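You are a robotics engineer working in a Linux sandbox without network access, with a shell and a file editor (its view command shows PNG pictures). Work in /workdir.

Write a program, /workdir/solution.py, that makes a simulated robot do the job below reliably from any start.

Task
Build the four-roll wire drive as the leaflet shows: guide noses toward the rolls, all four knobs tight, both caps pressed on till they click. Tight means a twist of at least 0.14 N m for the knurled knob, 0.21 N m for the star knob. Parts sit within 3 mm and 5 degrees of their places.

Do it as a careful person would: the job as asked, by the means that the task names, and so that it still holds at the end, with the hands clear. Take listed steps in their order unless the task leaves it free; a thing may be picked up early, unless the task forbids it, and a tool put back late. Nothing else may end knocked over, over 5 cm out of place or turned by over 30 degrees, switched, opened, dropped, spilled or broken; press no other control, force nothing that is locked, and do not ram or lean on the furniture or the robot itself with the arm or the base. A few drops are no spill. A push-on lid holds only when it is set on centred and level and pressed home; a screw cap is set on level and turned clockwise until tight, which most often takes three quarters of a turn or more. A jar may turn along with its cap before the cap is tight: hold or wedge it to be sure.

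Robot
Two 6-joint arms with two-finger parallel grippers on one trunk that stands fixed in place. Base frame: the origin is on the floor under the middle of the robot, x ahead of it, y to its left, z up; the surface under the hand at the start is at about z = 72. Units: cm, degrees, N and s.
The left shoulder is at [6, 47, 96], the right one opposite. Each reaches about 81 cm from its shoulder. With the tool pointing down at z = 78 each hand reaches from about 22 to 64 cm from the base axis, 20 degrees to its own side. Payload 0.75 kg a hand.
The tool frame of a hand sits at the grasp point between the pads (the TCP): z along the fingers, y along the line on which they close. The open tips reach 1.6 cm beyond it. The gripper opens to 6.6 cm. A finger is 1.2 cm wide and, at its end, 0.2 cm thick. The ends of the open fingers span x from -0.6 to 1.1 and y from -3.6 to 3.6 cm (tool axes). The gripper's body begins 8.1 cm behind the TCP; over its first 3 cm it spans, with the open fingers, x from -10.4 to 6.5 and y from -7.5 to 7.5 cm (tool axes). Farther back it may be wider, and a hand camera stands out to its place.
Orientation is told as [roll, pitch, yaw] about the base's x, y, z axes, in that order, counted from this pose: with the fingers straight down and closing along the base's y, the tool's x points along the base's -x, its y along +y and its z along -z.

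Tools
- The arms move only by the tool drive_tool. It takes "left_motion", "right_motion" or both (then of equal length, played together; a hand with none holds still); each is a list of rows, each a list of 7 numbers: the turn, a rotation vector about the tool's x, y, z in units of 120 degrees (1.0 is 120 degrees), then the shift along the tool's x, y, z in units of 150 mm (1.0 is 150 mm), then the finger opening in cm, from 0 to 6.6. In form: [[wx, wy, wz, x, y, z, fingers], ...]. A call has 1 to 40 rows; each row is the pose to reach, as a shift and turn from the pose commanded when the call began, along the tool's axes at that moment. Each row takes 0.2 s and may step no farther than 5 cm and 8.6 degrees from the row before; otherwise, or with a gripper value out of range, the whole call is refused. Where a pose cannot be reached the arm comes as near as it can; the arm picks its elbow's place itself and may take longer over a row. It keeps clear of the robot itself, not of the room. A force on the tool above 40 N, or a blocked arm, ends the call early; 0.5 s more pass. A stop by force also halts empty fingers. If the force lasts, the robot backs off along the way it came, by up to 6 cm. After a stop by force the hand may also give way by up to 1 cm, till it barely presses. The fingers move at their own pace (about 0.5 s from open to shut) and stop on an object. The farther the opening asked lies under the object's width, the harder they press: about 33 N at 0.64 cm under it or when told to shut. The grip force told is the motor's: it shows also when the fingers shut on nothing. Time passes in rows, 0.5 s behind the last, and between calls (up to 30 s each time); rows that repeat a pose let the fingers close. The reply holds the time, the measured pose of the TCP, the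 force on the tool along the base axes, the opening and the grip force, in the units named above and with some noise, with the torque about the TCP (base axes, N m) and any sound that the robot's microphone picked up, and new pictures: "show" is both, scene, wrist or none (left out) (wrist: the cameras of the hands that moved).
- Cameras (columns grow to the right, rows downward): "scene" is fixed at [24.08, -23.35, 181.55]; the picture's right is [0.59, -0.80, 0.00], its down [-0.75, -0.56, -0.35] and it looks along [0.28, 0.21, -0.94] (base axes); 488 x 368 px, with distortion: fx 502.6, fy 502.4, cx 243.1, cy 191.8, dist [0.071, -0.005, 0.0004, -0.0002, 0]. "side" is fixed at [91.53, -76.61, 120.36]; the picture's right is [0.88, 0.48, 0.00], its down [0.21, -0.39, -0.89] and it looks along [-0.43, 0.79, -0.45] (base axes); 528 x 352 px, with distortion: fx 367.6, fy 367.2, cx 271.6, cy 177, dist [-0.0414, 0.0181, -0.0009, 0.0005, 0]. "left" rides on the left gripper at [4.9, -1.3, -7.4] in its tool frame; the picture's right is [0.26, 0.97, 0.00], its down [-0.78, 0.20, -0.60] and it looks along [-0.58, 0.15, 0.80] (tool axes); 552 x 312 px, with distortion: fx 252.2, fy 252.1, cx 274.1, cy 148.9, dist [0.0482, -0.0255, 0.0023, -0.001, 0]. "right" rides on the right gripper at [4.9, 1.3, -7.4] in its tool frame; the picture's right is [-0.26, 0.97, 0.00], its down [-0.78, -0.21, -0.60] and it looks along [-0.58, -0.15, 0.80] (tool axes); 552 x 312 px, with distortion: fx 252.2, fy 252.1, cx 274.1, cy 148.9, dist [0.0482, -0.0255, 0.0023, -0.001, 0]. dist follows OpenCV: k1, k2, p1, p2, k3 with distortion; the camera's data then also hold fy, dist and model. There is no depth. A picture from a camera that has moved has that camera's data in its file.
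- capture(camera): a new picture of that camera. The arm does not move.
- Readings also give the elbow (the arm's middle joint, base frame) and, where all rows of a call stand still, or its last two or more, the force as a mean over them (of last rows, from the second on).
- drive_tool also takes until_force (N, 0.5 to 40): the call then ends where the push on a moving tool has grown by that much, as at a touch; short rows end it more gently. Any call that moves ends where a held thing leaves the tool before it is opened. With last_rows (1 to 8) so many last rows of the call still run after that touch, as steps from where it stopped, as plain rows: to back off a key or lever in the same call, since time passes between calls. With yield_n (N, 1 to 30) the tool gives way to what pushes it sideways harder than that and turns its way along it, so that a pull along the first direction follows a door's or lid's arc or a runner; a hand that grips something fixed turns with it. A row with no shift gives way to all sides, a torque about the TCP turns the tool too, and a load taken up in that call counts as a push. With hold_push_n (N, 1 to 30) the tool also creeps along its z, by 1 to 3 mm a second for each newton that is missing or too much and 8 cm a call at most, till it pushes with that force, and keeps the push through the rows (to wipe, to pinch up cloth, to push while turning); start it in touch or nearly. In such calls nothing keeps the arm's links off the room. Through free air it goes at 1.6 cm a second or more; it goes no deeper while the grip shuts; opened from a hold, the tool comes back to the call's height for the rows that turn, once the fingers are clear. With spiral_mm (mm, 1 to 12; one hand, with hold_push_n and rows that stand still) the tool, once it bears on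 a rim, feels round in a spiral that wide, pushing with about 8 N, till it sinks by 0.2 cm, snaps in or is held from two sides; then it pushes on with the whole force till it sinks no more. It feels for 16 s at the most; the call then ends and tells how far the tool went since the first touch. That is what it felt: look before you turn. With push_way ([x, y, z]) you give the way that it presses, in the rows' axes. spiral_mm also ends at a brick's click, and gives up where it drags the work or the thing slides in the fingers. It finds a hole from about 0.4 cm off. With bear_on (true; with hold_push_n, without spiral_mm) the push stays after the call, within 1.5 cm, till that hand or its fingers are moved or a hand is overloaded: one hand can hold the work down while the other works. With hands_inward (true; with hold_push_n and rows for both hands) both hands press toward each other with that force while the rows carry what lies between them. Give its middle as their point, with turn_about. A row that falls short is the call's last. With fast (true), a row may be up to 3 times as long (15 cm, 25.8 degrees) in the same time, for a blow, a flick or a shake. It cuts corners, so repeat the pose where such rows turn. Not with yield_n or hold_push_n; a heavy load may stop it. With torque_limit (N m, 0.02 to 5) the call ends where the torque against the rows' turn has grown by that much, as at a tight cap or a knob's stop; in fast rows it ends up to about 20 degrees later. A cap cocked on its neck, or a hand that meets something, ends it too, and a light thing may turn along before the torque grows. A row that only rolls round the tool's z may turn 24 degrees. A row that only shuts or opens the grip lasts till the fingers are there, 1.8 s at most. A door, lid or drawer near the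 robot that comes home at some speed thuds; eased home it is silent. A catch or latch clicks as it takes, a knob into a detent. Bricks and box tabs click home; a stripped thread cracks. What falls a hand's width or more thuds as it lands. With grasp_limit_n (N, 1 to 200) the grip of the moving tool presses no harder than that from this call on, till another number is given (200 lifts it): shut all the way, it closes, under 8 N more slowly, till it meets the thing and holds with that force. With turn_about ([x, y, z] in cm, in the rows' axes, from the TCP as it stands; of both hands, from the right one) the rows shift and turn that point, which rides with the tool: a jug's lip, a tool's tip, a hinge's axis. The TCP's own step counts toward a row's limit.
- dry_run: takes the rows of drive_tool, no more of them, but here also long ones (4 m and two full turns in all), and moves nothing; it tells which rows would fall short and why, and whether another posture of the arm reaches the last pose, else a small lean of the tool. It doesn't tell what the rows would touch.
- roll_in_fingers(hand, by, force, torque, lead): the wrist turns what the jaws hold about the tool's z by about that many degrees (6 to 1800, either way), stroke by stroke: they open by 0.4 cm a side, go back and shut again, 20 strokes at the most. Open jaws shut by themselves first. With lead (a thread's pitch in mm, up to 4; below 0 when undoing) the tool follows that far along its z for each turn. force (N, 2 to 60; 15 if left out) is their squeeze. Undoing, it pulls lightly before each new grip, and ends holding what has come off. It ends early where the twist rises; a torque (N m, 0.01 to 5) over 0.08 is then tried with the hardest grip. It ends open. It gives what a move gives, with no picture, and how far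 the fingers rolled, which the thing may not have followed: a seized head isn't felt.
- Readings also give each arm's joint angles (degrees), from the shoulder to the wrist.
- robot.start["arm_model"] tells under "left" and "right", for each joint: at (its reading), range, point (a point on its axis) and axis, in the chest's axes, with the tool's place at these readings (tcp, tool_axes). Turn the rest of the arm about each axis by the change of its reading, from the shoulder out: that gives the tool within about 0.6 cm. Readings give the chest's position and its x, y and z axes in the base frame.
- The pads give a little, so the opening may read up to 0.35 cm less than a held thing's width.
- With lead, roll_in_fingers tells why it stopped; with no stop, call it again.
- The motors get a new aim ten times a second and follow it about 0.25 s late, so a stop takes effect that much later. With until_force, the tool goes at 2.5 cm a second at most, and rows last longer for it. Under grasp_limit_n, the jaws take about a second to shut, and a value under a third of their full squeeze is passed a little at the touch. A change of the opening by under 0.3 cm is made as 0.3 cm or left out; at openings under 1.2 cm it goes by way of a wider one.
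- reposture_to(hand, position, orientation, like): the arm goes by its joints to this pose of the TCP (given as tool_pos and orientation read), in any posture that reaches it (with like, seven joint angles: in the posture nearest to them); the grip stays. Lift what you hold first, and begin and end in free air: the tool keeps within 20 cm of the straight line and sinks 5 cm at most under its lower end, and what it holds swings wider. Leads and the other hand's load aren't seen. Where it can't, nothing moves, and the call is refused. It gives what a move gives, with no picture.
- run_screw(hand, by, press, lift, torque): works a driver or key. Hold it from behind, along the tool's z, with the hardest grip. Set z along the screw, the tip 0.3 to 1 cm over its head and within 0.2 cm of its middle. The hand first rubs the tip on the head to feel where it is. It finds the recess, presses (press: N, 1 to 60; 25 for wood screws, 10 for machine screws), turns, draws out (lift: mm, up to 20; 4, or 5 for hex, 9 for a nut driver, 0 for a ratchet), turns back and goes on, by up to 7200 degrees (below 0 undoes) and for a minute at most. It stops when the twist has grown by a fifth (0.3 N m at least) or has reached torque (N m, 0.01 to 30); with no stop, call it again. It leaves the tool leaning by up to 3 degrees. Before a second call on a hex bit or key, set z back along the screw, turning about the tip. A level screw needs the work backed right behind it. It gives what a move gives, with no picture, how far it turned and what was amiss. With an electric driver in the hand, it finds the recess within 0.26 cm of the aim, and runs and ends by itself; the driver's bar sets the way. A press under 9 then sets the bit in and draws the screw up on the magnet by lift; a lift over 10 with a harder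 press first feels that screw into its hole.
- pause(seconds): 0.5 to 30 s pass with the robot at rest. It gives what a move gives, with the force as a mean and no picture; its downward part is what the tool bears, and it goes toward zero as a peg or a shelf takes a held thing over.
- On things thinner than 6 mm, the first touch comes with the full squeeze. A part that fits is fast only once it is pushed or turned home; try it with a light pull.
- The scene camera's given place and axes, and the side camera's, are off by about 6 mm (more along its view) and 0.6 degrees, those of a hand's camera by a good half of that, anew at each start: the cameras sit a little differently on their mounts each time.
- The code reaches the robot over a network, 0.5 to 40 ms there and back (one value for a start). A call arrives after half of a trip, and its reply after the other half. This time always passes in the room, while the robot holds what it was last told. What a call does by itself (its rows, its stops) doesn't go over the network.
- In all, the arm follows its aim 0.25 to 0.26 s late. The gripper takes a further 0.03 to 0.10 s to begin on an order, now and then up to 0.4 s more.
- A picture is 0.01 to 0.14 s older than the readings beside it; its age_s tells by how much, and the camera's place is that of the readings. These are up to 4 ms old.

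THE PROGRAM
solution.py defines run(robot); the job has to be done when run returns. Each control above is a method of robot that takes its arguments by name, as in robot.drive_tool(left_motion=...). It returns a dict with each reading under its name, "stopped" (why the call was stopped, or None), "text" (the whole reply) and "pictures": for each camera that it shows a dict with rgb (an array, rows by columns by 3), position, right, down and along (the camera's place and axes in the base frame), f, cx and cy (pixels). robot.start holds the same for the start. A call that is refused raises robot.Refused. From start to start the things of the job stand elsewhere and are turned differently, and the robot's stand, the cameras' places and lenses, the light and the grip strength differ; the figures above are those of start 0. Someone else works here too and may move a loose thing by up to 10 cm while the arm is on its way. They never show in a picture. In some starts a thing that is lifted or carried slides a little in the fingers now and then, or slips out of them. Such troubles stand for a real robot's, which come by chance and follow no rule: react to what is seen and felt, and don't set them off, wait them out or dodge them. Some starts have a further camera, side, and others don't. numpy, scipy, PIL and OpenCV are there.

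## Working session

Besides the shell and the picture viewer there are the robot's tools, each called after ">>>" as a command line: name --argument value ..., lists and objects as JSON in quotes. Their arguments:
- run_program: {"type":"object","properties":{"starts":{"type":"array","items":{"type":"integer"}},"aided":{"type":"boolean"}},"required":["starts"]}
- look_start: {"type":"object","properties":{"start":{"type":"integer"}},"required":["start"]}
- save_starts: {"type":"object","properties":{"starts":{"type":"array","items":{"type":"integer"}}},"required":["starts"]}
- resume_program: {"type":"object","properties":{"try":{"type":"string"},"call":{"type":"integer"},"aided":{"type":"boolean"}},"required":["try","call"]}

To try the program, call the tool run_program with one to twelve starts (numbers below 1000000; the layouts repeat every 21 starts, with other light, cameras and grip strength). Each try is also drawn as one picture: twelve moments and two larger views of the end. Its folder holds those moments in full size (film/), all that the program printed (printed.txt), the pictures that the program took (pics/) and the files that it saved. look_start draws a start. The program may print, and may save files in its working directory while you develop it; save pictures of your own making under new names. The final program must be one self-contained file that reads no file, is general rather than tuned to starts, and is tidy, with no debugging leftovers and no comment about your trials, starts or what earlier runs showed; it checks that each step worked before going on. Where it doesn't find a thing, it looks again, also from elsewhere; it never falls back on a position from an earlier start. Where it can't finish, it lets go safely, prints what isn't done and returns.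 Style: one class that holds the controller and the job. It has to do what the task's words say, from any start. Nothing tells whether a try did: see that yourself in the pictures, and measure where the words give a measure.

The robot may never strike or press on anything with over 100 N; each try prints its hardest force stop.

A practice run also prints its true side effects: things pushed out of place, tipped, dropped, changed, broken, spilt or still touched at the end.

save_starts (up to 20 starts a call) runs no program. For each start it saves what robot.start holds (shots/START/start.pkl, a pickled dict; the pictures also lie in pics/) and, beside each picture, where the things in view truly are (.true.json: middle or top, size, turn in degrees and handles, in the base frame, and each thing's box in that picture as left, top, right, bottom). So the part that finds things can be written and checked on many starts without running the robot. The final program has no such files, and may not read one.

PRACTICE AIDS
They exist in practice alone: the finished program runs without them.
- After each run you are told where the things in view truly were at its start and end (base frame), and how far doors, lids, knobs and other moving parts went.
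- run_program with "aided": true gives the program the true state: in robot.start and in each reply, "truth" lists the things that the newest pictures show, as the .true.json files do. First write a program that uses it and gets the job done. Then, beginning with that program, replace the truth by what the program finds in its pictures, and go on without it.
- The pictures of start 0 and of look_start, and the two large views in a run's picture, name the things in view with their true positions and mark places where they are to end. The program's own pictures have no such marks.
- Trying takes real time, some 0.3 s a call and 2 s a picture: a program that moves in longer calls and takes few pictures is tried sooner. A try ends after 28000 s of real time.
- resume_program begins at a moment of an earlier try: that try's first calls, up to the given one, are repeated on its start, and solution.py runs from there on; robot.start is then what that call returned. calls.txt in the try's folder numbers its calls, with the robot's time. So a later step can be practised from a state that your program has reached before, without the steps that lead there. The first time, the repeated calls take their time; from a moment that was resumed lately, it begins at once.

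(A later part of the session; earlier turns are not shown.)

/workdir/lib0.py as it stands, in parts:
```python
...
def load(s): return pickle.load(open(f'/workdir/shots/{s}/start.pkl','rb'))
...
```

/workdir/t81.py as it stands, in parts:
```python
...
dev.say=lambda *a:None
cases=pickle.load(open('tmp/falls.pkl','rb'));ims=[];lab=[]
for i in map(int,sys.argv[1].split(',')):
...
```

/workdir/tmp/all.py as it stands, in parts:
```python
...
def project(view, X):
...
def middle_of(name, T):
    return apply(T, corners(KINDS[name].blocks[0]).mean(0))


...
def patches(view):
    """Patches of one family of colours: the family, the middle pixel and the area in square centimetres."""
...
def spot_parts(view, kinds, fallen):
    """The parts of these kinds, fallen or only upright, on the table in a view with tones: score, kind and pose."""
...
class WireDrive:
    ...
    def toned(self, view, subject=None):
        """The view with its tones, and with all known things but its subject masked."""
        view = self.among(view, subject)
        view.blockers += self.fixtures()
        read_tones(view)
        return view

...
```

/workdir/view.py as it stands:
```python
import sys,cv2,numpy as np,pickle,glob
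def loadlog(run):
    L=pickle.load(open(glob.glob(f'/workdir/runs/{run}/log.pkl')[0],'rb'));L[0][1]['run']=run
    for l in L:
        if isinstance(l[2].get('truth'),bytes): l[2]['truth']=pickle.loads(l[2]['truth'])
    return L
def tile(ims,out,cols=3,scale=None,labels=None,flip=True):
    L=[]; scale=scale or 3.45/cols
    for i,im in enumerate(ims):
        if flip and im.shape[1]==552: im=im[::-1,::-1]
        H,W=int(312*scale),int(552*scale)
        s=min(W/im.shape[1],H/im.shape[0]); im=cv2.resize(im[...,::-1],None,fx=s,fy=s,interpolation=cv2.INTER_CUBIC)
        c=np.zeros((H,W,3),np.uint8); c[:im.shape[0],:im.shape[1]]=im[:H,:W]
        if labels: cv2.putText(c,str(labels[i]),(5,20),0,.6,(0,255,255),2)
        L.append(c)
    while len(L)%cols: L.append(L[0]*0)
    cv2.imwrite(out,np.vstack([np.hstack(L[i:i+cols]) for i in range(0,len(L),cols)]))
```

```bash
cd /workdir && cat src/f_plan.py src/x_dev.py full.py mk.py
```

```text
    # ------------------------------------------------------------ choosing grasps

    def obstacles(self, subject=None):
        things = [(self.plate, PLATE_BLOCKS)] + [(p.T, KINDS[p.kind].blocks) for p in self.parts if p is not subject]
        if self.leaflet is not None:
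            things.append((self.leaflet, [LEAFLET_BLOCK]))
        return [(inv(T), blocks) for T, blocks in things]

    @staticmethod
    def clearance(arm, tools, opening, obstacles):
        """Room around the hand at each tool pose. What lies right under the fingertips counts less."""
        points, margins = hand_points(opening, arm.side)
        X = np.array([apply(T, points) for T in tools]) + .4 * UP
        room = X[..., 2] - TABLE
        for frame, blocks in obstacles:
            Y = apply(frame, X)
            for block in blocks:
                near = distance(Y[:, 0], block) < 16
                room[near] = np.minimum(room[near], distance(Y[near], block))
        return (room - margins).min(1)

    def rate(self, arm, tools, opening, obstacles, lift=5.):
        """Merit of tool poses: 1 with ample room and reach, below 0 where there is none."""
        joints = [joints_for(arm, T) for T in tools]
        reach = np.array([min(reach_margin(q), reach_margin(joints_for(arm, lifted(T, lift))))
                          for q, T in zip(joints, tools)])
        merit = np.minimum((reach - 2) / 5, 1)
        good = np.flatnonzero(merit > -.5)
        if len(good):
            room = self.clearance(arm, [tools[i] for i in good], opening, obstacles)
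            merit[good] = np.minimum(merit[good], (room + .1) / .55)
        return merit - .04 * np.abs(np.array(joints)[:, 3])

    def stances(self, arm, name, T, tilt, spare, obstacles, skews=(0,)):
        """For each way to hold a part that stands at T: the best merit, the tool pose and the grip's width."""
        period, best = round(KINDS[name].period / DEG) or 10, {}
        T = T if KINDS[name].period else flat(*T[:3, 3])
        for skew in skews:
            frame = T @ flat(0, 0, 0, skew * DEG)
            holds = [(heading % period, *grasp(name, heading * DEG, tilt))
                     for heading in range(0, 360, 90 if name in GUIDES else 10)
                     if abs(wrap(heading * DEG + yaw_of(frame) - self.bearing(arm, T[:3, 3]))) < 105 * DEG]
            for width in {hold[2] for hold in holds}:
                ways, tools = zip(*[(way, frame @ hold) for way, hold, its_width in holds if its_width == width])
                merits = self.rate(arm, tools, width + spare + .04 * abs(skew), obstacles)
                for way, tool, merit in zip(ways, tools, merits - .2 * (width != KINDS[name].width) - .015 * abs(skew)):
                    if merit > best.get(way, (-9,))[0]:
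                        best[way] = merit, tool, width, skew
        return best

    def plan_move(self, part, goal, arms=None):
        """The best arm and grasp for one pick and place. On the way to the table a guide may be taken askew.
        On the way to the plate a pressure arm is gripped lengthwise, or it would pivot at a touch."""
        if not upright(part.T):
            return self.plan_tip(part, arms)
        obstacles, best, name = self.obstacles(part), SimpleNamespace(merit=-9), part.kind
        skews = (0, -12, 12, -24, 24) if name in GUIDES and goal[2, 3] < TABLE + 1 else (0,)
        pivots = name == 'arm' and goal[2, 3] > TABLE + 1
        for arm in arms or self.arms:
            for tilt in np.arange(0, 55, 6) * DEG:
                puts = self.stances(arm, name, goal, tilt, .5, obstacles)
                if max([put[0] for put in puts.values()], default=-9) + .1 <= max(best.merit, -.5):
                    continue
                picks = self.stances(arm, name, part.T, tilt, .8, obstacles, skews)
                for way in picks.keys() & puts.keys():
                    merits = picks[way][0], puts[way][0]
                    merit = min(merits) + .1 * max(merits) - .25 * abs(tilt - 12 * DEG)
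                    merit -= pivots * 1.5 * max(abs(np.cos(way * DEG)) - .3, 0)
                    if merit > best.merit:
                        _, tool, width, skew = picks[way]
                        best = SimpleNamespace(merit=merit, part=part, arm=arm, goal=goal, pick=tool, width=width,
                                               skew=skew * DEG)
        return best

    def free_spots(self, part):
        """Places on the table between the robot and the plate with room for a part and the fingers."""
        spots = np.array([(x, y, TABLE) for x in np.arange(31, 46, 2.) for y in np.arange(-20, 21, 2.)])
        room = np.min([distance(apply(frame, spots + .1 * UP), block)
                       for frame, blocks in self.obstacles(part) for block in blocks], 0)
        return spots[room > (9 if part.kind == 'arm' else 5)]

    def plan_tip(self, part, arms=None):
        """The best arm, grasp and free place to tip a fallen part toward upright, by picking it with the hand leaning
        one way and setting it down with the hand leaning the other. At worst it is only moved there."""
        name, obstacles, best = part.kind, self.obstacles(part), SimpleNamespace(merit=-9)
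        spots, tilts = self.free_spots(part), np.arange(-45, 55, 5) * DEG
        for arm in arms or self.arms:
            frames = [flat(*spot, self.bearing(arm, spot) + turn * DEG)
                      for spot in spots[::len(spots) // 20 + 1] for turn in range(-90, 91, 30)]
            puts = []
            for R in (hand_axes(0, tilt) for tilt in tilts):
                merits = self.rate(arm, [frame @ pose(.85 * UP - R @ PAD, R) for frame in frames], 4, obstacles)
                i = np.argmax(merits - [.01 * np.hypot(frame[0, 3] - 39, frame[1, 3]) for frame in frames])
                puts.append((merits[i], frames[i] @ pose(R=R)))
            for tool, width in (hold for tilt in tilts for hold in tipping_grasps(name, part.T, tilt)):
                pick, held = self.rate(arm, [tool], width + .8, obstacles)[0], inv(tool) @ part.T
                for put, hand in puts if pick > best.merit else ():
                    T = hand @ pose(R=held[:3, :3])
                    rest = at_rest(name, T)
                    short, gain = np.arccos(min(unspun(name, T)[2, :3] @ rest[2, :3], 1)), rest[2, 2] - part.T[2, 2]
                    merit = min(pick, put) - 1.2 * short
                    merit = merit if gain > .3 else min(merit, .05 * merit)
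                    if merit > best.merit and short < 20 * DEG and gain > -.1:
                        best = SimpleNamespace(merit=merit, part=part, arm=arm, goal=grounded(name, T), pick=tool,
                                               width=width, skew=0.)
        return best

    def plan_relay(self, part, goal):
        """First leg of a move in two legs, by way of a free place on the table."""
        home, spots, options = part.T, self.free_spots(part), []
        turns = range(-180, 180, 30) if KINDS[part.kind].period > 2 else (0, 20, 40) if KINDS[part.kind].period else (0,)
        for y in (0, -8, 8):
            spot = spots[np.linalg.norm(spots[:, :2] - (38, y), axis=1).argmin()]
            for turn in turns:
                part.T = flat(*spot, turn * DEG)
                options.append((self.plan_move(part, goal).merit, part.T))
        part.T, best = home, SimpleNamespace(merit=-9)
        for onward, T in sorted(options, key=lambda option: -option[0]):
            if onward > best.merit + .05:
                plan = self.plan_move(part, T)
                plan.merit = min(plan.merit, onward)
                best = max(best, plan, key=lambda p: p.merit)
        return best

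    def plan_leg(self, name, goal):
        """The next pick and place that brings a part of this kind to the goal, or nearer to it."""
        loose = self.loose(name)
        plan = max((self.plan_move(part, goal) for part in loose), key=lambda p: p.merit)
        for part in loose:
            if plan.merit < .3 and upright(part.T):
                relay = self.plan_relay(part, goal)
                plan = relay if relay.merit > plan.merit + .15 else plan
        if plan.merit < -.3:
            plan = self.plan_clearing(loose[0])
        if plan.merit < -.3:
            raise RuntimeError('no hand can get at it')
        return plan

    def plan_clearing(self, part):
        """The move that takes the nearest neighbour of a hemmed-in part to a free place."""
        def room(other):
            return cdist(hull_of(other.kind, other.T), hull_of(part.kind, part.T)).min()

        other = min((p for p in self.parts if p is not part and not p.placed), key=room, default=None)
        if other is None or room(other) > 6:
            return SimpleNamespace(merit=-9)
        spots = self.free_spots(other)
        spots = spots[np.linalg.norm(spots - part.T[:3, 3], axis=1) > 11]
        plans = [self.plan_move(other, flat(*spot, yaw_of(other.T))) for spot in spots[::len(spots) // 5 + 1]]
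        return max(plans, key=lambda plan: plan.merit, default=SimpleNamespace(merit=-9))

    def best_seat(self, arm, goals, least=-.45):
        """Among the goals and their like by symmetry, the one that the hand best reaches with its part."""
        period = KINDS[arm.part.kind].period or 10 * DEG
        seats = [goal @ flat(0, 0, 0, turn) for goal in goals for turn in np.arange(0, 2 * np.pi - .01, period)]
        merits = self.rate(arm, [seat @ inv(arm.held) for seat in seats], arm.width + .5, self.obstacles(arm.part))
        say('seat merit %.2f' % merits.max())
        return seats[merits.argmax()] if merits.max() > least else None

    def plan_strokes(self, part):
        """Arm, tilt and the headings between which the hand can turn a knob on its seat the farthest."""
        obstacles, axis, best = self.obstacles(part), pose(part.T[:3, 3]), SimpleNamespace(worth=-9)
        for arm in self.arms:
            headings = self.bearing(arm, axis[:3, 3]) + np.arange(-90, 91, 4) * DEG
            for tilt in np.r_[0:42:6, 42:55:3] * DEG:
                tools = [axis @ grasp(part.kind, heading, tilt)[0] for heading in headings]
                merits = self.rate(arm, tools, KINDS[part.kind].width + 1, obstacles, 1.)
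                for least in (.1, -.1, -.3):
                    for first, last in np.flatnonzero(np.diff(np.r_[0, merits > least, 0])).reshape(-1, 2):
                        middle, half = (headings[first] + headings[last - 1]) / 2, min((last - 1 - first) * 2, 55) * DEG
                        worth = half - .15 * tilt + 5 * least
                        if half > 7 * DEG and worth > best.worth:
                            best = SimpleNamespace(worth=worth, arm=arm, tilt=tilt, middle=middle, half=half)
        if best.worth == -9:
            raise RuntimeError('no hand has room to turn it')
        return best


import os, pickle, base64, zlib
np.set_printoptions(precision=2,suppress=True,linewidth=220,floatmode='fixed')
def say(*a):
    if 'TAP' in globals():
        with open('say.txt','a') as f: print('[%d %.0fs]'%(len(TAP.log)-1,TAP.W.reply['time']),*a,file=f)
    else: print(*a)
def extra(W): return [l for l in W.reply['text'].split('\n') if not l.startswith(('left_','right_','time','chest','truth')) and 'joints allow' not in l]
def truth_near(W,T): return [(t['name'][:7],t['centre'],t['yaw'],t['tilt']) for t in W.reply.get('truth',[]) if np.hypot(*(t['centre'][:2]-T[:2,3]))<4.5 and abs(t['foot_top_z'][0]-T[2,3]-.4)<.9]
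def truth_of(W,p): return [(t['centre'],t['tilt']) for t in W.reply.get('truth',[]) if KIND[t['name']]==p.kind and np.hypot(*(t['centre'][:2]-p.T[:2,3]))<5]
KIND={'motor pinion':'pinion','inlet wire guide':'inlet','middle wire guide':'middle','outlet wire guide':'outlet','drive gear':'gear','drive roll':'drive','pressure arm':'arm','pressure roll':'press','knurled knob':'knurl','star knob':'star','axle cap':'cap'}
def truepose(t):
    k=KIND[t['name']];T=flat(*t['centre'][:2],t['foot_top_z'][0],(t['yaw']+90)*DEG)
    return T@pose({'inlet':(0,.65,0),'outlet':(0,-.65,0),'arm':(-3.45,0,0)}.get(k,(0,0,0)))
def sh(T): return np.r_[T[:3,3],Rotation.from_matrix(T[:3,:3]).as_euler('xyz',degrees=True)]
class Tap:
    def __init__(s,robot): s._r=robot;s.start=robot.start;s.Refused=robot.Refused;s.log=[('old',{},{},None)]*globals().get('CALL0',0)+[('start',{},robot.start,None)];s.W=None;s.truth={};s.states={}
    def __getattr__(s,name):
        f=getattr(s._r,name)
        def call(**k):
            W=s.W
            if s.log[-1][2].get('pictures') or name=='capture' or k.get('show'): s.states.setdefault(len(s.log)-1,s.state())
            o=f(**k);slim=dict(o,text='\n'.join(extra(SimpleNamespace(reply=o))),pictures={c:{a:b for a,b in p.items() if a!='rgb'} for c,p in (o.get('pictures') or {}).items()})
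            for c,p in (o.get('pictures') or {}).items(): os.makedirs('my',exist_ok=True);cv2.imwrite(f'my/{len(s.log):03d}_{c}.png',np.uint8(p['rgb'])[...,::-1])
            if 'truth' in o: slim['truth']=pickle.dumps(o['truth'])
            s.log.append((name,{a:np.float32(b) if 'motion' in a else b for a,b in k.items()},slim,dict(cal=W.calibration.copy(),parts=[(p.kind,p.T.copy()) for p in W.parts],held=[a.part and (a.part.kind,a.held.copy()) for a in W.arms],cmd=[a.command.copy() for a in W.arms],way=[a.way.copy() for a in W.arms],note=getattr(W,'stage',''))))
            if 'heard' in o.get('text',''): say('HEARD',[l for l in o['text'].split('\n') if 'heard' in l])
            if o.get('stopped') or 'out of reach' in o.get('text','') : say('STOPPED',o.get('stopped'),[l for l in o['text'].split('\n') if 'reach' in l])
            return o
        return call
    def state(s): return pickle.dumps({k:v for k,v in vars(s.W).items() if k not in ('robot','reply','trace')})
    def mark(s,label=''):
        s.states[len(s.log)-1]=s.state();print('== mark',len(s.log)-1,label,'t',s.W.reply['time'])
    def save(s): pickle.dump(s.log,open('log.pkl','wb'));pickle.dump(s.states,open('states.pkl','wb'))
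def begin(robot,state=None):
    R=globals()['TAP']=Tap(robot)
    if state is None: W=WireDrive(R)
    else:
        W=WireDrive.__new__(WireDrive);vars(W).update(pickle.loads(zlib.decompress(base64.b64decode(state))));W.robot=R;W.reply=robot.start;W.trace=[]
    R.W=W;return R,W
def run(robot):
    R,W=begin(robot,globals().get('STATE'))
    try: experiment(R,W)
    except Exception:
        import traceback;print(traceback.format_exc())
    R.mark('end');R.save()
def experiment(R,W): W.build()
import sys,glob,pickle,base64,zlib
# mk.py experiment.py [run call]
s=''.join(open(f).read() for f in sorted(glob.glob('src/[a-x]_*.py')))+'\n'+open(sys.argv[1]).read()
if len(sys.argv)>2:
    st=pickle.load(open(f'runs/{sys.argv[2]}/states.pkl','rb'));s+='\nSTATE=%r\n'%base64.b64encode(zlib.compress(st[int(sys.argv[3])])).decode()+'CALL0=%s\n'%sys.argv[-1]
open('solution.py','w').write(s);compile(s,'solution.py','exec')
```

```bash
cd /workdir && sed -n 1,300p src/g_job.py
```

```text
    # ------------------------------------------------------------ finding the parts

    def loose(self, name):
        return [part for part in self.parts if part.kind == name and not part.placed]

    def missing(self):
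        return Counter(name for name, _ in STEPS) - Counter(part.kind for part in self.parts)

    def forget(self, part):
        self.parts = [other for other in self.parts if other is not part]
        self.last_places.append(part.T[:2, 3])

    def toned(self, view, subject=None):
        """The view with its tones, and with all known things but its subject masked."""
        view = self.among(view, subject)
        view.blockers += self.fixtures()
        read_tones(view)
        return view

    def survey_poses(self, cells):
        """Poses high over the table, each with its arm and the cells that its camera would see."""
        fixtures = self.fixtures(1.)
        for arm in self.arms:
            for x, y, tilt, turn in np.ndindex(4, 6, 2, 2):
                target = np.array([36 + 10 * x, (9 * y - 4) * arm.side, TABLE])
                T = self.viewpoint(arm, target, self.bearing(arm, target) * (.3 + .5 * turn), -14 * tilt * DEG, 30)
                if reach_margin(joints_for(arm, T)) > 6:
                    view = SimpleNamespace(T=T @ arm.mount, **arm.lens)
                    eye = view.T[:3, 3]
                    steep = np.linalg.norm(cells - eye, axis=1) < 1.55 * (eye[2] - TABLE)
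                    blocked = hidden(cells, eye, fixtures + self.finger_solids(T, 6.6, .6))
                    yield arm, T, in_frame(view, cells, 22) & steep & ~blocked

    def take_stock(self, clues, fallen):
        """Add the missing parts from the clues, those with the most support first."""
        middles = np.array([middle_of(name, T) for _, name, T in clues]).reshape(-1, 3)
        alike = (cdist(middles, middles) < 1.5) & np.equal.outer(*[[clue[1] for clue in clues]] * 2)
        scores = np.array([clue[0] for clue in clues])
        support = alike @ scores + scores
        for i in np.argsort(-support):
            _, name, T = clues[i]
            room = min(distance(apply(frame, (*middles[i, :2], TABLE + .3)), block)
                       for frame, blocks in self.obstacles() for block in blocks)
            if support[i] > .15 and name in self.missing() and room > .7 - .4 * fallen:
                self.parts.append(SimpleNamespace(kind=name, T=T, placed=False, fallen=fallen, support=support[i], nose=.5))

    def survey(self):
        """Look over the table, always where least has been seen, until every part is accounted for.
        A part that has gone astray may have fallen over."""
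        cells = np.array([(x, y, TABLE + 1) for x in range(24, 79, 2) for y in range(-58, 59, 2)])
        kinds, fallen, self.surveyed = self.missing(), self.surveyed, True
        need = np.exp(-(np.abs((cells[:, :2] - (52, 0)) / (24, 46)) ** 4).sum(1))
        for place in self.last_places:
            need += 20 * np.exp(-(np.linalg.norm(cells[:, :2] - place, axis=1) / 10) ** 2)
        poses, known, clues, arm = list(self.survey_poses(cells)), self.parts, [], self.right
        for _ in range(24):
            arm, T, seen = poses.pop(np.argmax([need[seen].sum() * (1 + .5 * (its is arm)) for its, _, seen in poses]))
            self.make_room(arm)
            self.travel(arm, T, 88., grips=6.6, rest=1, show='wrist')
            self.parts = list(known)
            clues += spot_parts(self.toned(self.look(arm)), kinds, fallen)
            need[seen] *= .2
            self.take_stock(clues, fallen)
            doubtful = [part.T[:2, 3] for part in self.parts[len(known):] if part.support < .35]
            say('survey', arm.name, T[:3, 3], len(self.parts), np.array([p.support for p in self.parts[len(known):]]))
            if not self.missing():
                if not doubtful:
                    break
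                for place in doubtful:
                    need += 3 * np.exp(-(np.linalg.norm(cells[:, :2] - place, axis=1) / 4) ** 2)
        self.last_places = []

    def find_part(self, part, views, reach, turns=(0,)):
        """Fit a part near where it is thought to stand, searching in the last of the views."""
        views, name, fits = [self.among(view, part) for view in views], part.kind, []
        guesses = [turned(name, part.T, turn * DEG) for turn in turns]
        for T in search_pose(views[-1], part_model(name), guesses, reach)[:3]:
            fits.append(fit_resting(views, name, T, .2, (5, 3, 2), at_rest(name, lifted(T, part.T[2, 3] - T[2, 3]))))
        return best_fit(fits)

    def overlook(self, arm, part, headings, steepest=-6):
        """Look at a part from near by: steeply, and from the first of the headings that the arm can take."""
        middle, obstacles = part.T[:3, 3] + part.T[:3, 2], self.obstacles()
        poses = [self.viewpoint(arm, middle, heading, tilt * DEG, distance)
                 for heading in headings for tilt in range(steepest, 49, 6) for distance in (16, 19)]
        merits = self.rate(arm, poses, 6.6, obstacles)
        self.make_room(arm)
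        self.reach(arm, poses[np.argmax(np.minimum(merits, .6))], grips=6.6, show='wrist')
        return self.look(arm)

    def examine(self, part):
        """Tell how a part lies that may have fallen over, looking from more sides while that is unclear."""
        name, arm = part.kind, self.left if part.T[1, 3] > 0 else self.right
        poses = list(rest_poses(name, middle_of(name, part.T), True))
        axes, scores = np.array([T[:3, 2] for T in poses]), np.zeros(len(poses))
        for count, side in enumerate((-45, 45, 0, -80, 80)):
            headings = self.bearing(arm, part.T[:3, 3]) + side * DEG * np.array([1, .7, .4])
            view = self.toned(self.overlook(arm, part, headings, 18 if count > 1 else -6), part)
            fits = [weigh_pose(view, name, T) for T in poses]
            scores += [fit.score for fit in fits]
            best = scores.argmax()
            lead = scores[best] - scores[axes @ axes[best] < .75].max()
            say('examine', name, axes[best], 'lead %.2f share %.2f like %.2f' % (lead, fits[best].share, fits[best].like), truth_of(self, part))
            if count and lead > .25:
                break
        if scores[best] < .6 * (count + 1):
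            self.parts = [other for other in self.parts if other.placed]
            raise RuntimeError('it is not where it was seen')
        part.T, part.fallen = fits[best].T, False

    def inspect(self, plan):
        """Find the plan's part from near by, and a guide's nose, if need be from other sides; returns the view."""
        arm, part = plan.arm, plan.part
        turns = range(-30, 31, 6) if KINDS[part.kind].period or part.kind == 'star' or not upright(part.T) else (0,)
        for sides in ((0,), (60, -60, 30, -30), (-60, 60, -30, 30)):
            view = self.overlook(arm, part, heading_of(plan.pick) + np.multiply(sides, DEG))
            fit = best_fit([self.find_part(part, [view], 40, np.add(turns, half))
                            for half in ((0, 180) if part.kind == 'arm' else (0,))])
            toned = self.toned(view, part)
            like = likeness(toned, part.kind, fit.T)[0]
            say('first', round(fit.share, 2), fit.count, round(like, 2), sh(inv(part.T) @ fit.T))
            if fit.share < .5 or like < .03:
                self.forget(part)
                raise RuntimeError('it is not where it was seen')
            part.T, end = fit.T, upright(fit.T) and NOSE.get(part.kind)
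            if end:
                part.nose += nose_sign(toned, part.T, end) - nose_sign(toned, part.T, -end)
                say('nose %.2f' % part.nose)
                if part.nose < 0:
                    part.T, part.nose = turned(part.kind, part.T, np.pi), -part.nose
            if not end or part.nose > 1.2:
                break
        return view

    # ------------------------------------------------------------ picking up

    def pick(self, plan, first):
        arm, part = plan.arm, plan.part
        planned, opening = part.T, plan.width + 1.4 + 2.2 * abs(plan.skew)
        self.reach(arm, lifted(plan.pick, headroom(part, plan.pick) + .6), grips=opening, show='wrist')
        fit = fit_resting([self.among(view, part) for view in (first, self.look(arm))], part.kind, part.T, .3, (6, 4, 3, 2))
        say('second', round(fit.share, 2), fit.count, sh(inv(part.T) @ fit.T))
        if fit.share < .45:
            raise RuntimeError('it is not seen between the fingers')
        part.T, round_ = fit.T, not KINDS[part.kind].period and abs(fit.T[2, 2]) > .9
        goal = (pose(part.T[:3, 3] - planned[:3, 3]) if round_ else part.T @ inv(planned)) @ plan.pick
        arm.square, self.sounds = inv(goal) @ part.T @ flat(0, 0, 0, plan.skew), ''
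        self.grip(arm, part, goal, plan.width, 2.2 * abs(plan.skew))

    def grip(self, arm, part, goal, width, slack=0.):
        """Bring the open fingers down to a pose beside a part and shut them on it."""
        above, opening = lifted(goal, headroom(part, goal) + .4), arm.grip
        miss = self.hover(arm, above, arm.square[:3, 3], .12, 3)
        self.slide(arm, lifted(above, miss[2]), goal, 6)
        say('down miss', self.tool(arm)[:3, 3] - goal[:3, 3])
        if self.tool(arm)[2, 3] > goal[2, 3] + .45:
            raise RuntimeError('the fingers did not get down beside it')
        self.fingers(arm, 0)
        say('width', arm.width, self.reply[arm.name + '_finger_force'], self.tool(arm)[:3, 3] - goal[:3, 3])
        if not -.45 < arm.width - width < .25 + slack:
            self.fingers(arm, opening)
            raise RuntimeError('the grip has the wrong width')
        arm.part, arm.held = part, self.between_pads(arm, inv(self.tool(arm)) @ part.T)

    def fetch(self, name, goal):
        """Take a part of this kind in a grip that suits the goal, by way of the table if need be."""
        for _ in range(9):
            if self.last_places or not self.loose(name):
                self.survey()
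            if not self.loose(name):
                self.parts = [part for part in self.parts if part.placed]
                raise LookupError('it is nowhere to be seen')
            for part in self.loose(name):
                if part.fallen:
                    self.examine(part)
            rough = self.plan_leg(name, goal)
            self.stage = 'pick ' + name
            view = self.inspect(rough)
            plan = self.plan_move(rough.part, rough.goal, [rough.arm])
            say('plan', rough.part.kind, rough.arm.name, 'relay' * (rough.goal is not goal), 'tip' * (not upright(rough.part.T)), '%.2f %.2f' % (rough.merit, plan.merit))
            if plan.merit > min(rough.merit - .2, .3):
                self.pick(plan, view)
                if plan.goal is goal:
                    return plan.arm
                self.stage = 'relay ' + name
                plan.part.fallen = not upright(plan.part.T)
                self.put_down(plan.arm, [plan.goal])
        raise RuntimeError('no grip suits its place')

    @staticmethod
    def between_pads(arm, held):
        """A pose in the hand as the pads allow it: centred between them and pivoted only about their axis."""
        turn = held[:3, :3] @ arm.square[:3, :3].T
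        return pose((held[0, 3], arm.square[1, 3], held[2, 3]),
                    about(1, np.arctan2(turn[0, 2] - turn[2, 0], turn[0, 0] + turn[2, 2])) @ arm.square[:3, :3])

    @staticmethod
    def hold_errors(arm):
        """The ways in which the held part may lie off its pose in the hand, as columns in its own axes."""
        name, across = arm.part.kind, arm.held[1, :3] * (1, 1, 0)
        axes, pad = np.c_[np.cross(across, UP), across, UP], UP * (KINDS[name].low + .4)
        ways = np.block([[axes, np.cross(pad, axes.T).T], [0 * axes, axes]])
        return ways * spread((.25, .04, .25), (.6, 3, .5 if name in GUIDES else 4))

    # ------------------------------------------------------------ lining up

    def side_view(self, worker):
        """Pose from which the free hand's camera best sees the held part across the working camera's view."""
        arm, tool, part = self.other(worker), self.tool(worker), worker.part
        point = part.T[:3, 3]
        own = (tool @ worker.mount)[:2, 3] - point[:2]
        busy = np.vstack([apply(lifted(tool, dz), hand_points(worker.width, worker.side)[0]) for dz in (0, -3)])
        solids = self.finger_solids(tool, worker.width) + self.solids(part)
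        poses = [self.viewpoint(arm, point, self.bearing(arm, point) + turn * DEG, tilt * DEG, distance)
                 for turn in range(-45, 46, 15) for tilt in (32, 42) for distance in (20, 23, 26, 30)]
        best = None, 0
        for T, merit in zip(poses, self.rate(arm, poses, 6.6, self.obstacles())):
            if merit > .4 and cdist(apply(T, hand_points(6.6, arm.side)[0]), busy).min() > 3.5:
                eye = (T @ arm.mount)[:3, 3]
                way = eye - point
                across = abs(own[0] * way[1] - own[1] * way[0]) / np.linalg.norm(own) / np.linalg.norm(way)
                E, own_solids = part_edges(part.kind, apply(inv(part.T), eye))
                E = E[~hidden(E[:, :3], apply(inv(part.T), eye), own_solids)]
                worth = across * (~hidden(apply(part.T, E[:, :3]), eye, solids)).sum() ** .5 / np.linalg.norm(way)
                if worth > best[1]:
                    best = T, worth
        return best[0]

    def anchor(self, view):
        """Correct a view's pose by the plate in it."""
        fit = fit_pose([self.among(view)], plate_model, self.plate, spread(.1, .2), (4, 3, 2))
        say('plate', view.arm.name, round(fit.share, 2), fit.count, sh(inv(self.plate) @ fit.T))
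        if fit.share > .6:
            view.T = self.plate @ inv(fit.T) @ view.T
        return view

    def both_views(self, arm):
        """Pictures of the free hand's camera, brought to the side if it can be, and of the working hand's."""
        other = self.other(arm)
        side = self.side_view(arm) if other.parked and arm.part else None
        if side is not None:
            self.travel(other, side, grips=6.6, rest=1, show='wrist')
        return [self.anchor(self.look(one)) for one in (other, arm) if not one.parked]

    def measure_hold(self, arm, views, suspect):
        """See how the part lies in the hand, searching wider if it may have slid."""
        part, errors, model = arm.part, self.hold_errors(arm), part_model(arm.part.kind)
        hand, tool = views[-1].T @ inv(arm.mount), views[-1].tool
        guess, prior = hand @ arm.held, hand @ self.between_pads(arm, arm.held)
        views = [self.among(view, part) for view in views]
        fit = fit_pose(views, model, guess, errors, (7, 5, 3, 2), prior)
        say('hold', round(fit.share, 2), fit.count, sh(inv(guess) @ fit.T), sh(inv(tool) @ fit.T)[:3])
        if fit.share < (.8 if suspect else .66):
            shifts = np.linspace(-2.4, 2.4, 5)
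            starts = [prior @ step(errors @ (x, 0, z, 0, pivot, 0)) for x in shifts for z in shifts for pivot in (-4, 0, 4)]
            wide = best_fit([fit_pose(views, model, T, errors, (5, 3, 2)) for T in starts])
            say('wide', round(wide.share, 2), wide.count, sh(inv(guess) @ wide.T))
            fit = wide if wide.share > max(fit.share + .12, .66) else fit
        if fit.share > .5:
            arm.held, part.T = inv(tool) @ fit.T, fit.T
        return fit.share > .5

    def on_axle(self, seat, name, views):
        """The seat of a part that goes on a pressure arm's axle, moved to where that axle is seen."""
        base = min((part for part in self.parts if part.kind == name), key=lambda p: np.linalg.norm(gap(seat, p.T)[:3]))
        fit = fit_pose([self.among(view, base) for view in views], part_model(name), base.T,
                       spread((.1, .15, .03), (.2, .2, 2)), (4, 3, 2))
        say('base', round(fit.share, 2), fit.count, sh(inv(base.T) @ fit.T))
        if fit.share > .6:
            base.T = flat(*fit.T[:2, 3], base.T[2, 3], yaw_of(fit.T))
        return pose(np.r_[base.T[:2, 3] - seat[:2, 3], 0]) @ seat

    # ------------------------------------------------------------ setting down

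    @staticmethod
    def height(arm, seat):
        return arm.part.T[2, 3] - seat[2, 3]

    def lower(self, arm, seat, depth=0.):
        """Lower the held part toward its seat in short steps until it is there or stops; its height is returned."""
        goal = seat @ inv(arm.held)
        while True:
            before = self.height(arm, seat)
            after = max(before - .5, depth - .3)
            self.slide(arm, lifted(goal, before), lifted(goal, after), 3)
            height = self.height(arm, seat)
            say('  h %.2f' % after, sh(inv(seat) @ arm.part.T), self.reply[arm.name + '_force'])
            if height < depth + .1 or before - height < .15:
                return height

    def relax(self, arm):
        """Take the load off an arm whose part bears on something."""
        arm.way = np.zeros(6)
        self.send(arm, [self.aim(arm, arm.q, 0)] * 2)

    def let_go(self, arm, T):
        """Open as wide as there is room and rise, leaving the part at the pose T."""
        self.relax(arm)
        part, tool, opening = arm.part, self.tool(arm), arm.width + .85
```

```bash
cd /workdir && sed -n 301,600p src/g_job.py
```

```text
        part.T, arm.part = T, None
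        way_up, obstacles = [lifted(tool, dz) for dz in range(4)], self.obstacles(part)
        for _ in range(3):
            opening += .6 * (self.clearance(arm, way_up, opening + .6, obstacles).min() > .2)
        self.fingers(arm, min(opening, 6.6))
        say('release', opening, self.tool(arm)[:3, 3] - tool[:3, 3])
        self.glide(arm, lifted(tool, KINDS[part.kind].height + 1.5))

    def put_down(self, arm, goals):
        """Set the held part on the table, at the best of the goals or else at any free place."""
        part, name = arm.part, arm.part.kind
        seat = self.best_seat(arm, goals) if goals else None
        if seat is None:
            spots, level = self.free_spots(part), pose(R=at_rest(name, part.T)[:3, :3])
            spots = spots[np.argsort(np.linalg.norm(spots[:, :2] - (38, 4 * arm.side), axis=1))[:40:4]]
            turns = range(0, 360, 20) if KINDS[name].period or not upright(level) else (0,)
            seat = self.best_seat(arm, [grounded(name, flat(*spot, turn * DEG) @ level)
                                        for spot in spots for turn in turns], -np.inf)
        self.make_room(arm)
        self.reach(arm, lifted(seat @ inv(arm.held), 1.2))
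        self.lower(arm, seat, -.5)
        self.let_go(arm, grounded(name, at_rest(name, part.T)))

    def seek_hole(self, arm):
        """Feel round under a light push. The search has to end in a stop, which alone tells where the command is."""
        way = forward(arm, arm.command)[:3, :3].T @ -UP
        self.send(arm, [arm.command] * 2, hold_push_n=6, push_way=way.tolist(), spiral_mm=3)
        if not self.reply['stopped']:
            self.slide(arm, self.tool(arm), lifted(self.tool(arm), -1), 12, until_force=1)

    def sink(self, arm, seat, point, drop, swing):
        """Lower the held part a little while the wrist alone draws one of its points over the seat and stirs it."""
        tool, J = self.tool(arm), forward(arm, arm.q, True)[1][:, 3:5]
        levers = J[:2] + np.cross(J[3:].T, apply(arm.part.T, point) - tool[:3, 3]).T[:2]
        miss = (apply(arm.part.T, point) - apply(seat, point))[:2]
        rows = np.arange(1, 41 if swing else 4)[:, None]
        track = -miss * max(1 - .05 / np.linalg.norm(miss), 0) * np.minimum(rows / 2, 1)
        sway = np.linalg.solve(levers, track.T).T + swing * np.sin(2 * np.pi * rows / (8, 10)) / np.linalg.norm(levers, axis=0)
        self.slide(arm, tool, lifted(tool, -drop), len(rows), sway)

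    def feel_in(self, arm, seat, aside):
        """Come down over the seat and sink onto it. Where the part bears, it is stirred and then led in a spiral."""
        name = arm.part.kind
        depth = THREADS[name][0] if name in THREADS else CAP_REST if name == 'cap' else 0.
        point = np.array([(STUD_X + PIN_X) / 2 - AXLE_X if name == 'arm' else 0, 0, 0])
        outward, along = (about(2, a)[:, 0] for a in (self.bearing(arm, seat[:3, 3]), heading_of(self.tool(arm))))
        aim = pose(aside * along - .04 * outward) @ seat  # a part that bears is pushed outward
        self.hover(arm, lifted(aim @ inv(arm.held), KINDS[name].entry + .4), apply(arm.held, point), .1)
        stalls, load, idle = 0, 0., self.reply[arm.name + '_force'][2]
        for _ in range(20):
            before = self.height(arm, seat)
            if stalls == 0:
                self.sink(arm, aim, point, min(.35 if name == 'arm' else .5, before - depth + .25), 0)
            elif stalls < 3 or name == 'arm':
                self.sink(arm, aim, point, np.clip((2.5 - load) / 6, -.3, .3), .12 + .04 * stalls)
            else:
                self.seek_hole(arm)
            height, load = self.height(arm, seat), self.reply[arm.name + '_force'][2] - idle
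            miss = np.linalg.norm((apply(arm.part.T, point) - apply(seat, point))[:2])
            say('  h', stalls, sh(inv(seat) @ arm.part.T), '%.2f' % miss, self.reply[arm.name + '_force'], '%.1f' % load)
            if height < depth + (.17 if stalls else .1) or miss > .6:
                return miss < .45
            stalls = stalls + 1 if before - height < (.25 if load > 3 else .12) else 0
            if stalls > 4:
                break
        return False

    def insert(self, arm, goal):
        """Bring the held part onto its seat, lining it up anew whenever it does not go on; the seat is returned."""
        part, name, seat, least = arm.part, arm.part.kind, None, -.45
        for attempt, aside in enumerate((0, 0, .12, -.12, 0, .2, -.2)):
            if seat is None:
                seat = self.best_seat(arm, [goal], least)
                if seat is None:
                    break
                self.make_room(arm)
                self.stage = 'over ' + name
                self.reach(arm, lifted(seat @ inv(arm.held), KINDS[name].entry + 1.))
            views = self.both_views(arm)
            if not self.measure_hold(arm, views, attempt > 0):
                break
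            if name in ('press', 'cap'):
                seat = self.on_axle(seat, 'arm' if name == 'press' else 'press', views)
            merit = self.rate(arm, [seat @ inv(arm.held)], arm.width + .5, self.obstacles(part))[0]
            if merit < least:
                seat = None
                continue
            least = max(least, min(merit - .2, 0))
            self.stage = 'insert ' + name
            if self.feel_in(arm, seat, aside) and self.secure(arm, seat) or not self.draw_off(arm, seat):
                say('seated', attempt, sh(inv(seat) @ part.T), truth_near(self, seat))
                return seat
        raise RuntimeError('it did not go onto its place')

    def draw_off(self, arm, seat):
        """Lift the held part straight off its seat; False if it holds fast there."""
        self.relax(arm)
        rise = KINDS[arm.part.kind].entry + 1. - self.height(arm, seat)
        return not self.clicked(arm.part) and self.glide(arm, lifted(self.tool(arm), rise), until_force=22)

    def secure(self, arm, seat):
        """Before the fingers open: a cap has to click, a knob to take on its thread, and a pressure arm, which can
        pivot in the fingers unfelt, to be seen on its seat."""
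        if arm.part.kind == 'cap':
            return self.press_home(arm, seat)
        if arm.part.kind == 'arm':
            seen = self.measure_hold(arm, self.both_views(arm), True)
            say('home', seen, sh(inv(seat) @ arm.part.T))
            return seen and (np.abs(gap(seat, arm.part.T)) < spread(.3, 4)).all()
        return arm.part.kind not in THREADS or self.start_thread(arm, seat)

    # ------------------------------------------------------------ the caps

    def clicked(self, part):
        return part.kind == 'cap' and ('snap' in self.sounds or 'click' in self.sounds)

    def press_home(self, arm, seat):
        """Press the cap straight down, harder step by step, till it clicks; between tries it may level itself."""
        for _ in range(3):
            for _ in range(16):
                felt = np.array(self.reply.get(arm.name + '_mean force', self.reply[arm.name + '_force']))
                say('push', felt, sh(inv(seat) @ arm.part.T), truth_near(self, seat)[-1:])
                if self.clicked(arm.part) or np.linalg.norm(felt) > 32:
                    break
                torques = forward(arm, arm.q, True)[1][:3].T @ np.r_[.5 * felt[:2], -3.] / 100
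                self.send(arm, [arm.command + GIVE * torques] * 2)
            self.relax(arm)
            if self.clicked(arm.part):
                return True
            self.send(arm, [arm.command] * 4, [arm.width + .7] * 2 + [0] * 2)
        return False

    # ------------------------------------------------------------ the knobs

    def start_thread(self, arm, seat):
        """Give the held knob a first turn and try it with a light pull."""
        axis, tool, arm.trim = pose(seat[:3, 3]), self.tool(arm), np.zeros(6)

        def at(angle, dz):
            return axis @ flat(0, 0, dz, angle * DEG) @ inv(axis) @ tool

        angles = np.arange(-20, 21, 4)
        merits = self.rate(arm, [at(a, 0) for a in angles], arm.width, self.obstacles(arm.part), 1.)
        first, *_, last = angles[(merits > min(merits[5] - .2, 0)) | (np.abs(angles) < 5)]
        turn = [at(a, -.3) for a in np.r_[last * ease(4), last + (first - last) * ease(8)]]
        self.follow(arm, [joints_for(arm, T) for T in turn])
        before = arm.part.T[2, 3]
        self.follow(arm, [joints_for(arm, at(first, dz)) for dz in (.2, .4, .6, .6)])
        rise = arm.part.T[2, 3] - before
        self.follow(arm, [joints_for(arm, at(first, dz)) for dz in (.3, 0, -.1)])
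        say('thread', first, last, 'rise %.2f' % rise)
        return rise < .3

    def twist(self, arm, axis):
        """Torque on the hand about an upright axis, in N m."""
        lever = (self.tool(arm)[:3, 3] - axis) / 100
        return self.reply[arm.name + '_torque'][2] + np.cross(lever, self.reply[arm.name + '_force'])[2]

    def tighten(self, part):
        """Run a knob down its thread stroke by stroke, then nip it up in small steps till the twist is high enough."""
        plan, (rest, pitch, tight) = self.plan_strokes(part), THREADS[part.kind]
        arm, axis, shape = plan.arm, part.T[:3, 3], KINDS[part.kind]
        say('strokes', arm.name, plan.tilt / DEG, plan.middle / DEG, plan.half / DEG)

        def at(angle):
            hold = grasp(part.kind, plan.middle + angle, plan.tilt)[0]
            return pose(axis + UP * max(rest - part.turns * pitch, .1)) @ hold

        def position():
            return wrap(heading_of(self.tool(arm)) - plan.middle)

        def sweep(end):
            start = position()
            angles = start + (end - start) * glide_in(int(abs(end - start) / (6 * DEG)) + 2)
            return [joints_for(arm, at(angle)) for angle in angles]

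        def take_hold(angle):
            path = [arm.q] + sweep(angle)
            self.follow(arm, path + path[-1:] * 2, [shape.width + 1.] * (len(path) + 1) + [0])
            if arm.width < shape.width - .6:
                raise RuntimeError('the fingers missed it')
            return position()

        self.make_room(arm)
        self.reach(arm, lifted(at(0), shape.height + .3), grips=shape.width + 1.)
        miss = self.hover(arm, lifted(at(0), shape.height), np.zeros(3), .15, 2)
        self.slide(arm, lifted(at(0), shape.height + miss[2]), at(0))
        arm.trim, idle, gained = np.zeros(6), [.1], 0.
        while gained < tight + .03:
            if part.turns > 12:
                raise RuntimeError('it turns without getting tight')
            start = take_hold(plan.half)
            free = self.follow(arm, sweep(-plan.half), torque_limit=tight + .11)
            part.turns += max(start - position(), 10 * DEG) / (2 * np.pi)
            say('stroke', free, 'turns %.2f' % part.turns, 'twist %.2f' % self.twist(arm, axis),
                self.reply[arm.name + '_force'], arm.width, truth_near(self, part.T))
            if free and self.twist(arm, axis) < np.median(idle) + tight:
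                idle.append(self.twist(arm, axis))
                continue
            start, twists = take_hold(min(plan.half, 14 * DEG)), [0.]
            for angle in np.arange(start, -min(plan.half, 14 * DEG), -1.5 * DEG):
                self.follow(arm, [joints_for(arm, at(angle))] * 2)
                twists.append(self.twist(arm, axis) - np.median(idle))
                gained = np.mean(twists[-2:])
                say(' nip %.1f %.1f twist %.2f idle %.2f' % (angle / DEG, position() / DEG, twists[-1], np.median(idle)), truth_near(self, part.T))
                if gained > tight + .1 or twists[-1] > tight + .25:
                    break
        self.fingers(arm, shape.width + 1.)
        say('opened', truth_near(self, part.T))
        self.follow(arm, sweep(0))
        self.glide(arm, lifted(self.tool(arm), shape.height + 1.5))
        say('risen', truth_near(self, part.T))

    # ------------------------------------------------------------ the job

    def confirm(self, arm, part):
        """Whether a part that has been let go is seen on its seat, at the first or at a second look."""
        for second in (False, True):
            views = ([self.anchor(self.overlook(arm, part, heading_of(self.tool(arm)) + np.array([0, 30, -30]) * DEG))]
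                     if second else self.both_views(arm)[::-1])
            fit = self.find_part(part, views, 6)
            say('confirm', second, round(fit.share, 2), fit.count, sh(inv(part.T) @ fit.T), truth_near(self, part.T))
            if fit.share > .56 and np.abs(gap(part.T, fit.T)[:3]).max() < .3:
                return True
        return False

    def place(self, name, goal):
        """Fetch a part and leave it on its seat; one that is not seen to sit there is taken up and set again."""
        arm = self.fetch(name, goal)
        part = arm.part
        for attempt in range(3):
            seat, tool, width = self.insert(arm, goal), self.tool(arm), arm.width
            self.stage = 'release ' + name
            self.let_go(arm, seat)
            if name in THREADS or name == 'cap' or self.confirm(arm, part):
                break
            if attempt == 2:
                print(f'{NAMES[name]}: felt to be seated, but not seen clearly')
                break
            self.stage = 'regrip ' + name
            self.reach(arm, lifted(tool, KINDS[name].height + 1.), grips=width + 1.1)
            self.grip(arm, part, tool, width + .15)
            self.draw_off(arm, seat)
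        part.placed, part.turns = True, 0.
        return part

    def mount(self, name, slot):
        """One step of the leaflet, begun anew after any setback."""
        part, patience = None, 10
        while patience > 0:
            try:
                part = part or self.place(name, self.plate @ pose(slot))
                if name in THREADS:
                    self.stage = 'tighten ' + name
                    self.tighten(part)
                return True
            except (RuntimeError, LookupError, self.robot.Refused) as setback:
                print(f'{NAMES[name]}: {setback}')
                say('SETBACK', name, setback)
                self.stage = 'recover ' + name
                self.empty_hands()
                patience -= 5 if isinstance(setback, LookupError) else 1
        return False

    def empty_hands(self):
        """Put down what a hand still holds, and lift the fingers clear."""
        for arm in self.arms:
            try:
                if arm.part:
                    self.make_room(arm)
                    self.put_down(arm, [])
                elif not arm.parked:
                    self.fingers(arm, max(arm.grip, arm.width + .8))
                    self.glide(arm, lifted(self.tool(arm), np.clip(CARRY_HEIGHT - self.tool(arm)[2, 3], 0, 5)))
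            except (RuntimeError, self.robot.Refused) as setback:
                print(f'{arm.name} hand: {setback}')

    def build(self):
        steps = list(STEPS)
        if self.set_up():
            while steps and self.mount(*steps[0]):
                say('DONE', steps[0][0], self.reply['time'])
                steps.pop(0)
        for arm in self.arms:
            self.park(arm)
        if steps:
            print('Not done:', ', '.join(NAMES[name] for name, _ in steps))
        else:
            print('The wire drive is built.')
```

```bash
cd /workdir && cat dev.py | head -60; cat > t82.py <<'E'
import dev,sys,pickle,time
from dev import *
dev.say=lambda *a:None
cases=pickle.load(open('tmp/falls.pkl','rb'))
for i in map(int,sys.argv[1].split(',')):
    c=cases[i];name=c['name'];W=WireDrive.__new__(WireDrive);vars(W).update(c['W']);v=W.toned(c['views'][0]);p=np.array(c['t0']['centre'])
    u=project(v,p)
    print(i,name,u,[(f[0],m.round(),'%.1f'%a) for f,m,a in patches(v) if np.linalg.norm(m-u)<25])
    x,y=u.round().astype(int);print(v.tone[y-3,x+8],v.tone[y-3,x-8])
    print([(round(s,2),n,middle_of(n,T)) for s,n,T in spot_parts(v,{name},True)],[(round(s,2),n,middle_of(n,T)) for s,n,T in spot_parts(v,{name},False)],p)
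E
python t82.py 8,16,26,44,73,11,28,65,74
```

```text
import glob
open('/workdir/tmp/all.py','w').write(''.join(open(f).read() for f in sorted(glob.glob('/workdir/src/[a-x]_*.py'))))
exec(compile(open('/workdir/tmp/all.py').read(),'/workdir/tmp/all.py','exec'))
from view import *
def restore(run,call=None):
    st=pickle.load(open(f'/workdir/runs/{run}/states.pkl','rb'));W=WireDrive.__new__(WireDrive);vars(W).update(pickle.loads(st[max(st) if call is None else call]));W.trace=[];return W
def getview(W,L,i,name=None):
    o=L[i][2];name=name or [k for k in o['pictures'] if k in('left','right')][0];a=getattr(W,name)
    j=i
    while name+'_width' not in L[j][2]: j-=1
    if 'rgb' not in o['pictures'][name]: o=dict(o,pictures={name:dict(o['pictures'][name],rgb=cv2.imread(f'/workdir/runs/{L[0][1]["run"]}/my/{i:03d}_{name}.png')[...,::-1])})
    a.width=L[j][2][name+'_width'];a.part=None;return W.look(a,o['pictures'][name])
def draw(v,items,s=3,crop=None):
    im=cv2.resize(v.rgb.astype(np.uint8),None,fx=s,fy=s,interpolation=cv2.INTER_CUBIC)
    for model,T,col in items:
        E=visible_edges(v,model,T)
        if not len(E): continue
        u,t,n=edge_pixels(v,E,T)
        for a,b in zip(u,t):
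            a=(a+.5)*s-.5;cv2.line(im,tuple(((a-b*2)*16).astype(int).tolist()),tuple(((a+b*2)*16).astype(int).tolist()),col,1,cv2.LINE_AA,4)
    if crop is not None:
        c=(project(v,crop[0])*s).astype(int);r=crop[1];im=np.pad(im,((r,r),(r,r),(0,0)));c=np.clip(c,0,v.size*s).astype(int);im=im[c[1]:c[1]+2*r,c[0]:c[0]+2*r]
    return np.ascontiguousarray(im[::-1,::-1])
def grid(ims,cols,out='/workdir/tmp/a.png',labels=None):
    ims=[im.copy() for im in ims]
    for i,im in enumerate(ims):
        if labels: cv2.putText(im,str(labels[i]),(5,20),0,.6,(255,255,0),2)
    while len(ims)%cols: ims.append(ims[0]*0)
    cv2.imwrite(out,np.vstack([np.hstack(ims[i:i+cols]) for i in range(0,len(ims),cols)])[...,::-1])
def at_call(run,L,i):
    """state as it was right after the picture call i, before evaluation as far as logged"""
    st=pickle.load(open(f'/workdir/runs/{run}/states.pkl','rb'));W=WireDrive.__new__(WireDrive);vars(W).update(pickle.loads(st[max(k for k in st if k<i)]));W.reply={}
    for a in W.arms:
        j=i
        while a.name+'_width' not in L[j][2]: j-=1
        a.q=inverse(a,read_pose(L[j][2],a.name));a.width=L[j][2][a.name+'_width']
        if a.part: a.part.T=W.tool(a)@a.held
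    return W
def pic(L,i):
    o=L[i][2];name=[k for k in o['pictures'] if k in('left','right')][0];p=o['pictures'][name]
    return name,p if 'rgb' in p else dict(p,rgb=cv2.imread(f'/workdir/runs/{L[0][1]["run"]}/my/{i:03d}_{name}.png')[...,::-1])
def views_at(W,L,calls): return [W.look(getattr(W,n),p) for n,p in (pic(L,i) for i in calls)]
8 pinion [255.92 146.60] [('inlet', array([252.00, 140.00]), '1.6'), ('inlet', array([255.00, 153.00]), '1.4'), ('outlet', array([252.00, 134.00]), '0.2'), ('outlet', array([244.00, 146.00]), '1.1'), ('outlet', array([254.00, 147.00]), '0.4')]
[-0.10 -0.23  0.28] [-0.01 -0.43  0.13]
[] [] [37.30  8.40 72.50]
16 drive [192.47 157.28] [('inlet', array([182.00, 157.00]), '2.1'), ('inlet', array([204.00, 167.00]), '0.5'), ('inlet', array([194.00, 176.00]), '0.3'), ('outlet', array([187.00, 164.00]), '4.0'), ('drive', array([190.00, 166.00]), '0.7')]
[ 0.02 -0.05 -0.63] [0.14 0.18 0.31]
[] [] [57.10 11.70 72.60]
26 drive [262.71 125.83] [('inlet', array([253.00, 126.00]), '2.5'), ('inlet', array([278.00, 135.00]), '0.3'), ('inlet', array([261.00, 146.00]), '0.9'), ('outlet', array([262.00, 134.00]), '5.9'), ('drive', array([262.00, 134.00]), '0.6')]
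[-0.06  0.17  0.12] [ 0.29  0.11 -0.18]
[] [] [53.50 31.90 72.60]
44 drive [243.93 140.92] [('inlet', array([248.00, 130.00]), '0.6'), ('inlet', array([266.00, 144.00]), '0.3'), ('drive', array([242.00, 142.00]), '0.2'), ('drive', array([255.00, 145.00]), '1.6')]
[ 0.64  0.09 -0.16] [0.02 0.15 0.39]
[] [] [54.80 19.20 72.60]
73 pinion [277.88 103.93] [('inlet', array([279.00, 111.00]), '6.0'), ('outlet', array([284.00,  94.00]), '0.3'), ('outlet', array([294.00, 108.00]), '1.6'), ('outlet', array([282.00, 111.00]), '0.6')]
[ 0.08 -0.48  0.25] [ 0.03 -0.36  0.30]
[(np.float64(0.02), 'pinion', array([ 63.94, -23.50,  72.50]))] [(np.float64(0.02), 'pinion', array([ 63.94, -23.50,  72.50]))] [29.80 17.30 72.50]
11 outlet [241.21  88.51] [('inlet', array([234.00,  96.00]), '2.3'), ('outlet', array([246.00,  99.00]), '0.6')]
[ 0.01 -0.00 -0.17] [ 0.08 -0.41 -0.08]
[(np.float64(0.15), 'outlet', array([58.47, 18.85, 73.30]))] [(np.float64(0.15), 'outlet', array([58.47, 18.85, 73.30]))] [60.40 21.20 72.60]
28 inlet [321.80 180.30] [('inlet', array([319.00, 184.00]), '1.4')]
[ 0.03 -0.08 -0.66] [-0.01  0.05 -0.09]
[] [] [47.40 32.20 73.70]
65 inlet [304.51 178.42] [('inlet', array([298.00, 176.00]), '0.4'), ('inlet', array([303.00, 186.00]), '1.8')]
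[ 0.00 -0.02 -0.52] [-0.01  0.07  0.05]
[] [] [55.00 47.30 73.30]
74 inlet [323.34 183.33] [('inlet', array([324.00, 186.00]), '2.0')]
[ 0.01 -0.04 -0.28] [-0.00  0.03 -0.01]
[] [] [59.90 27.60 73.30]
```

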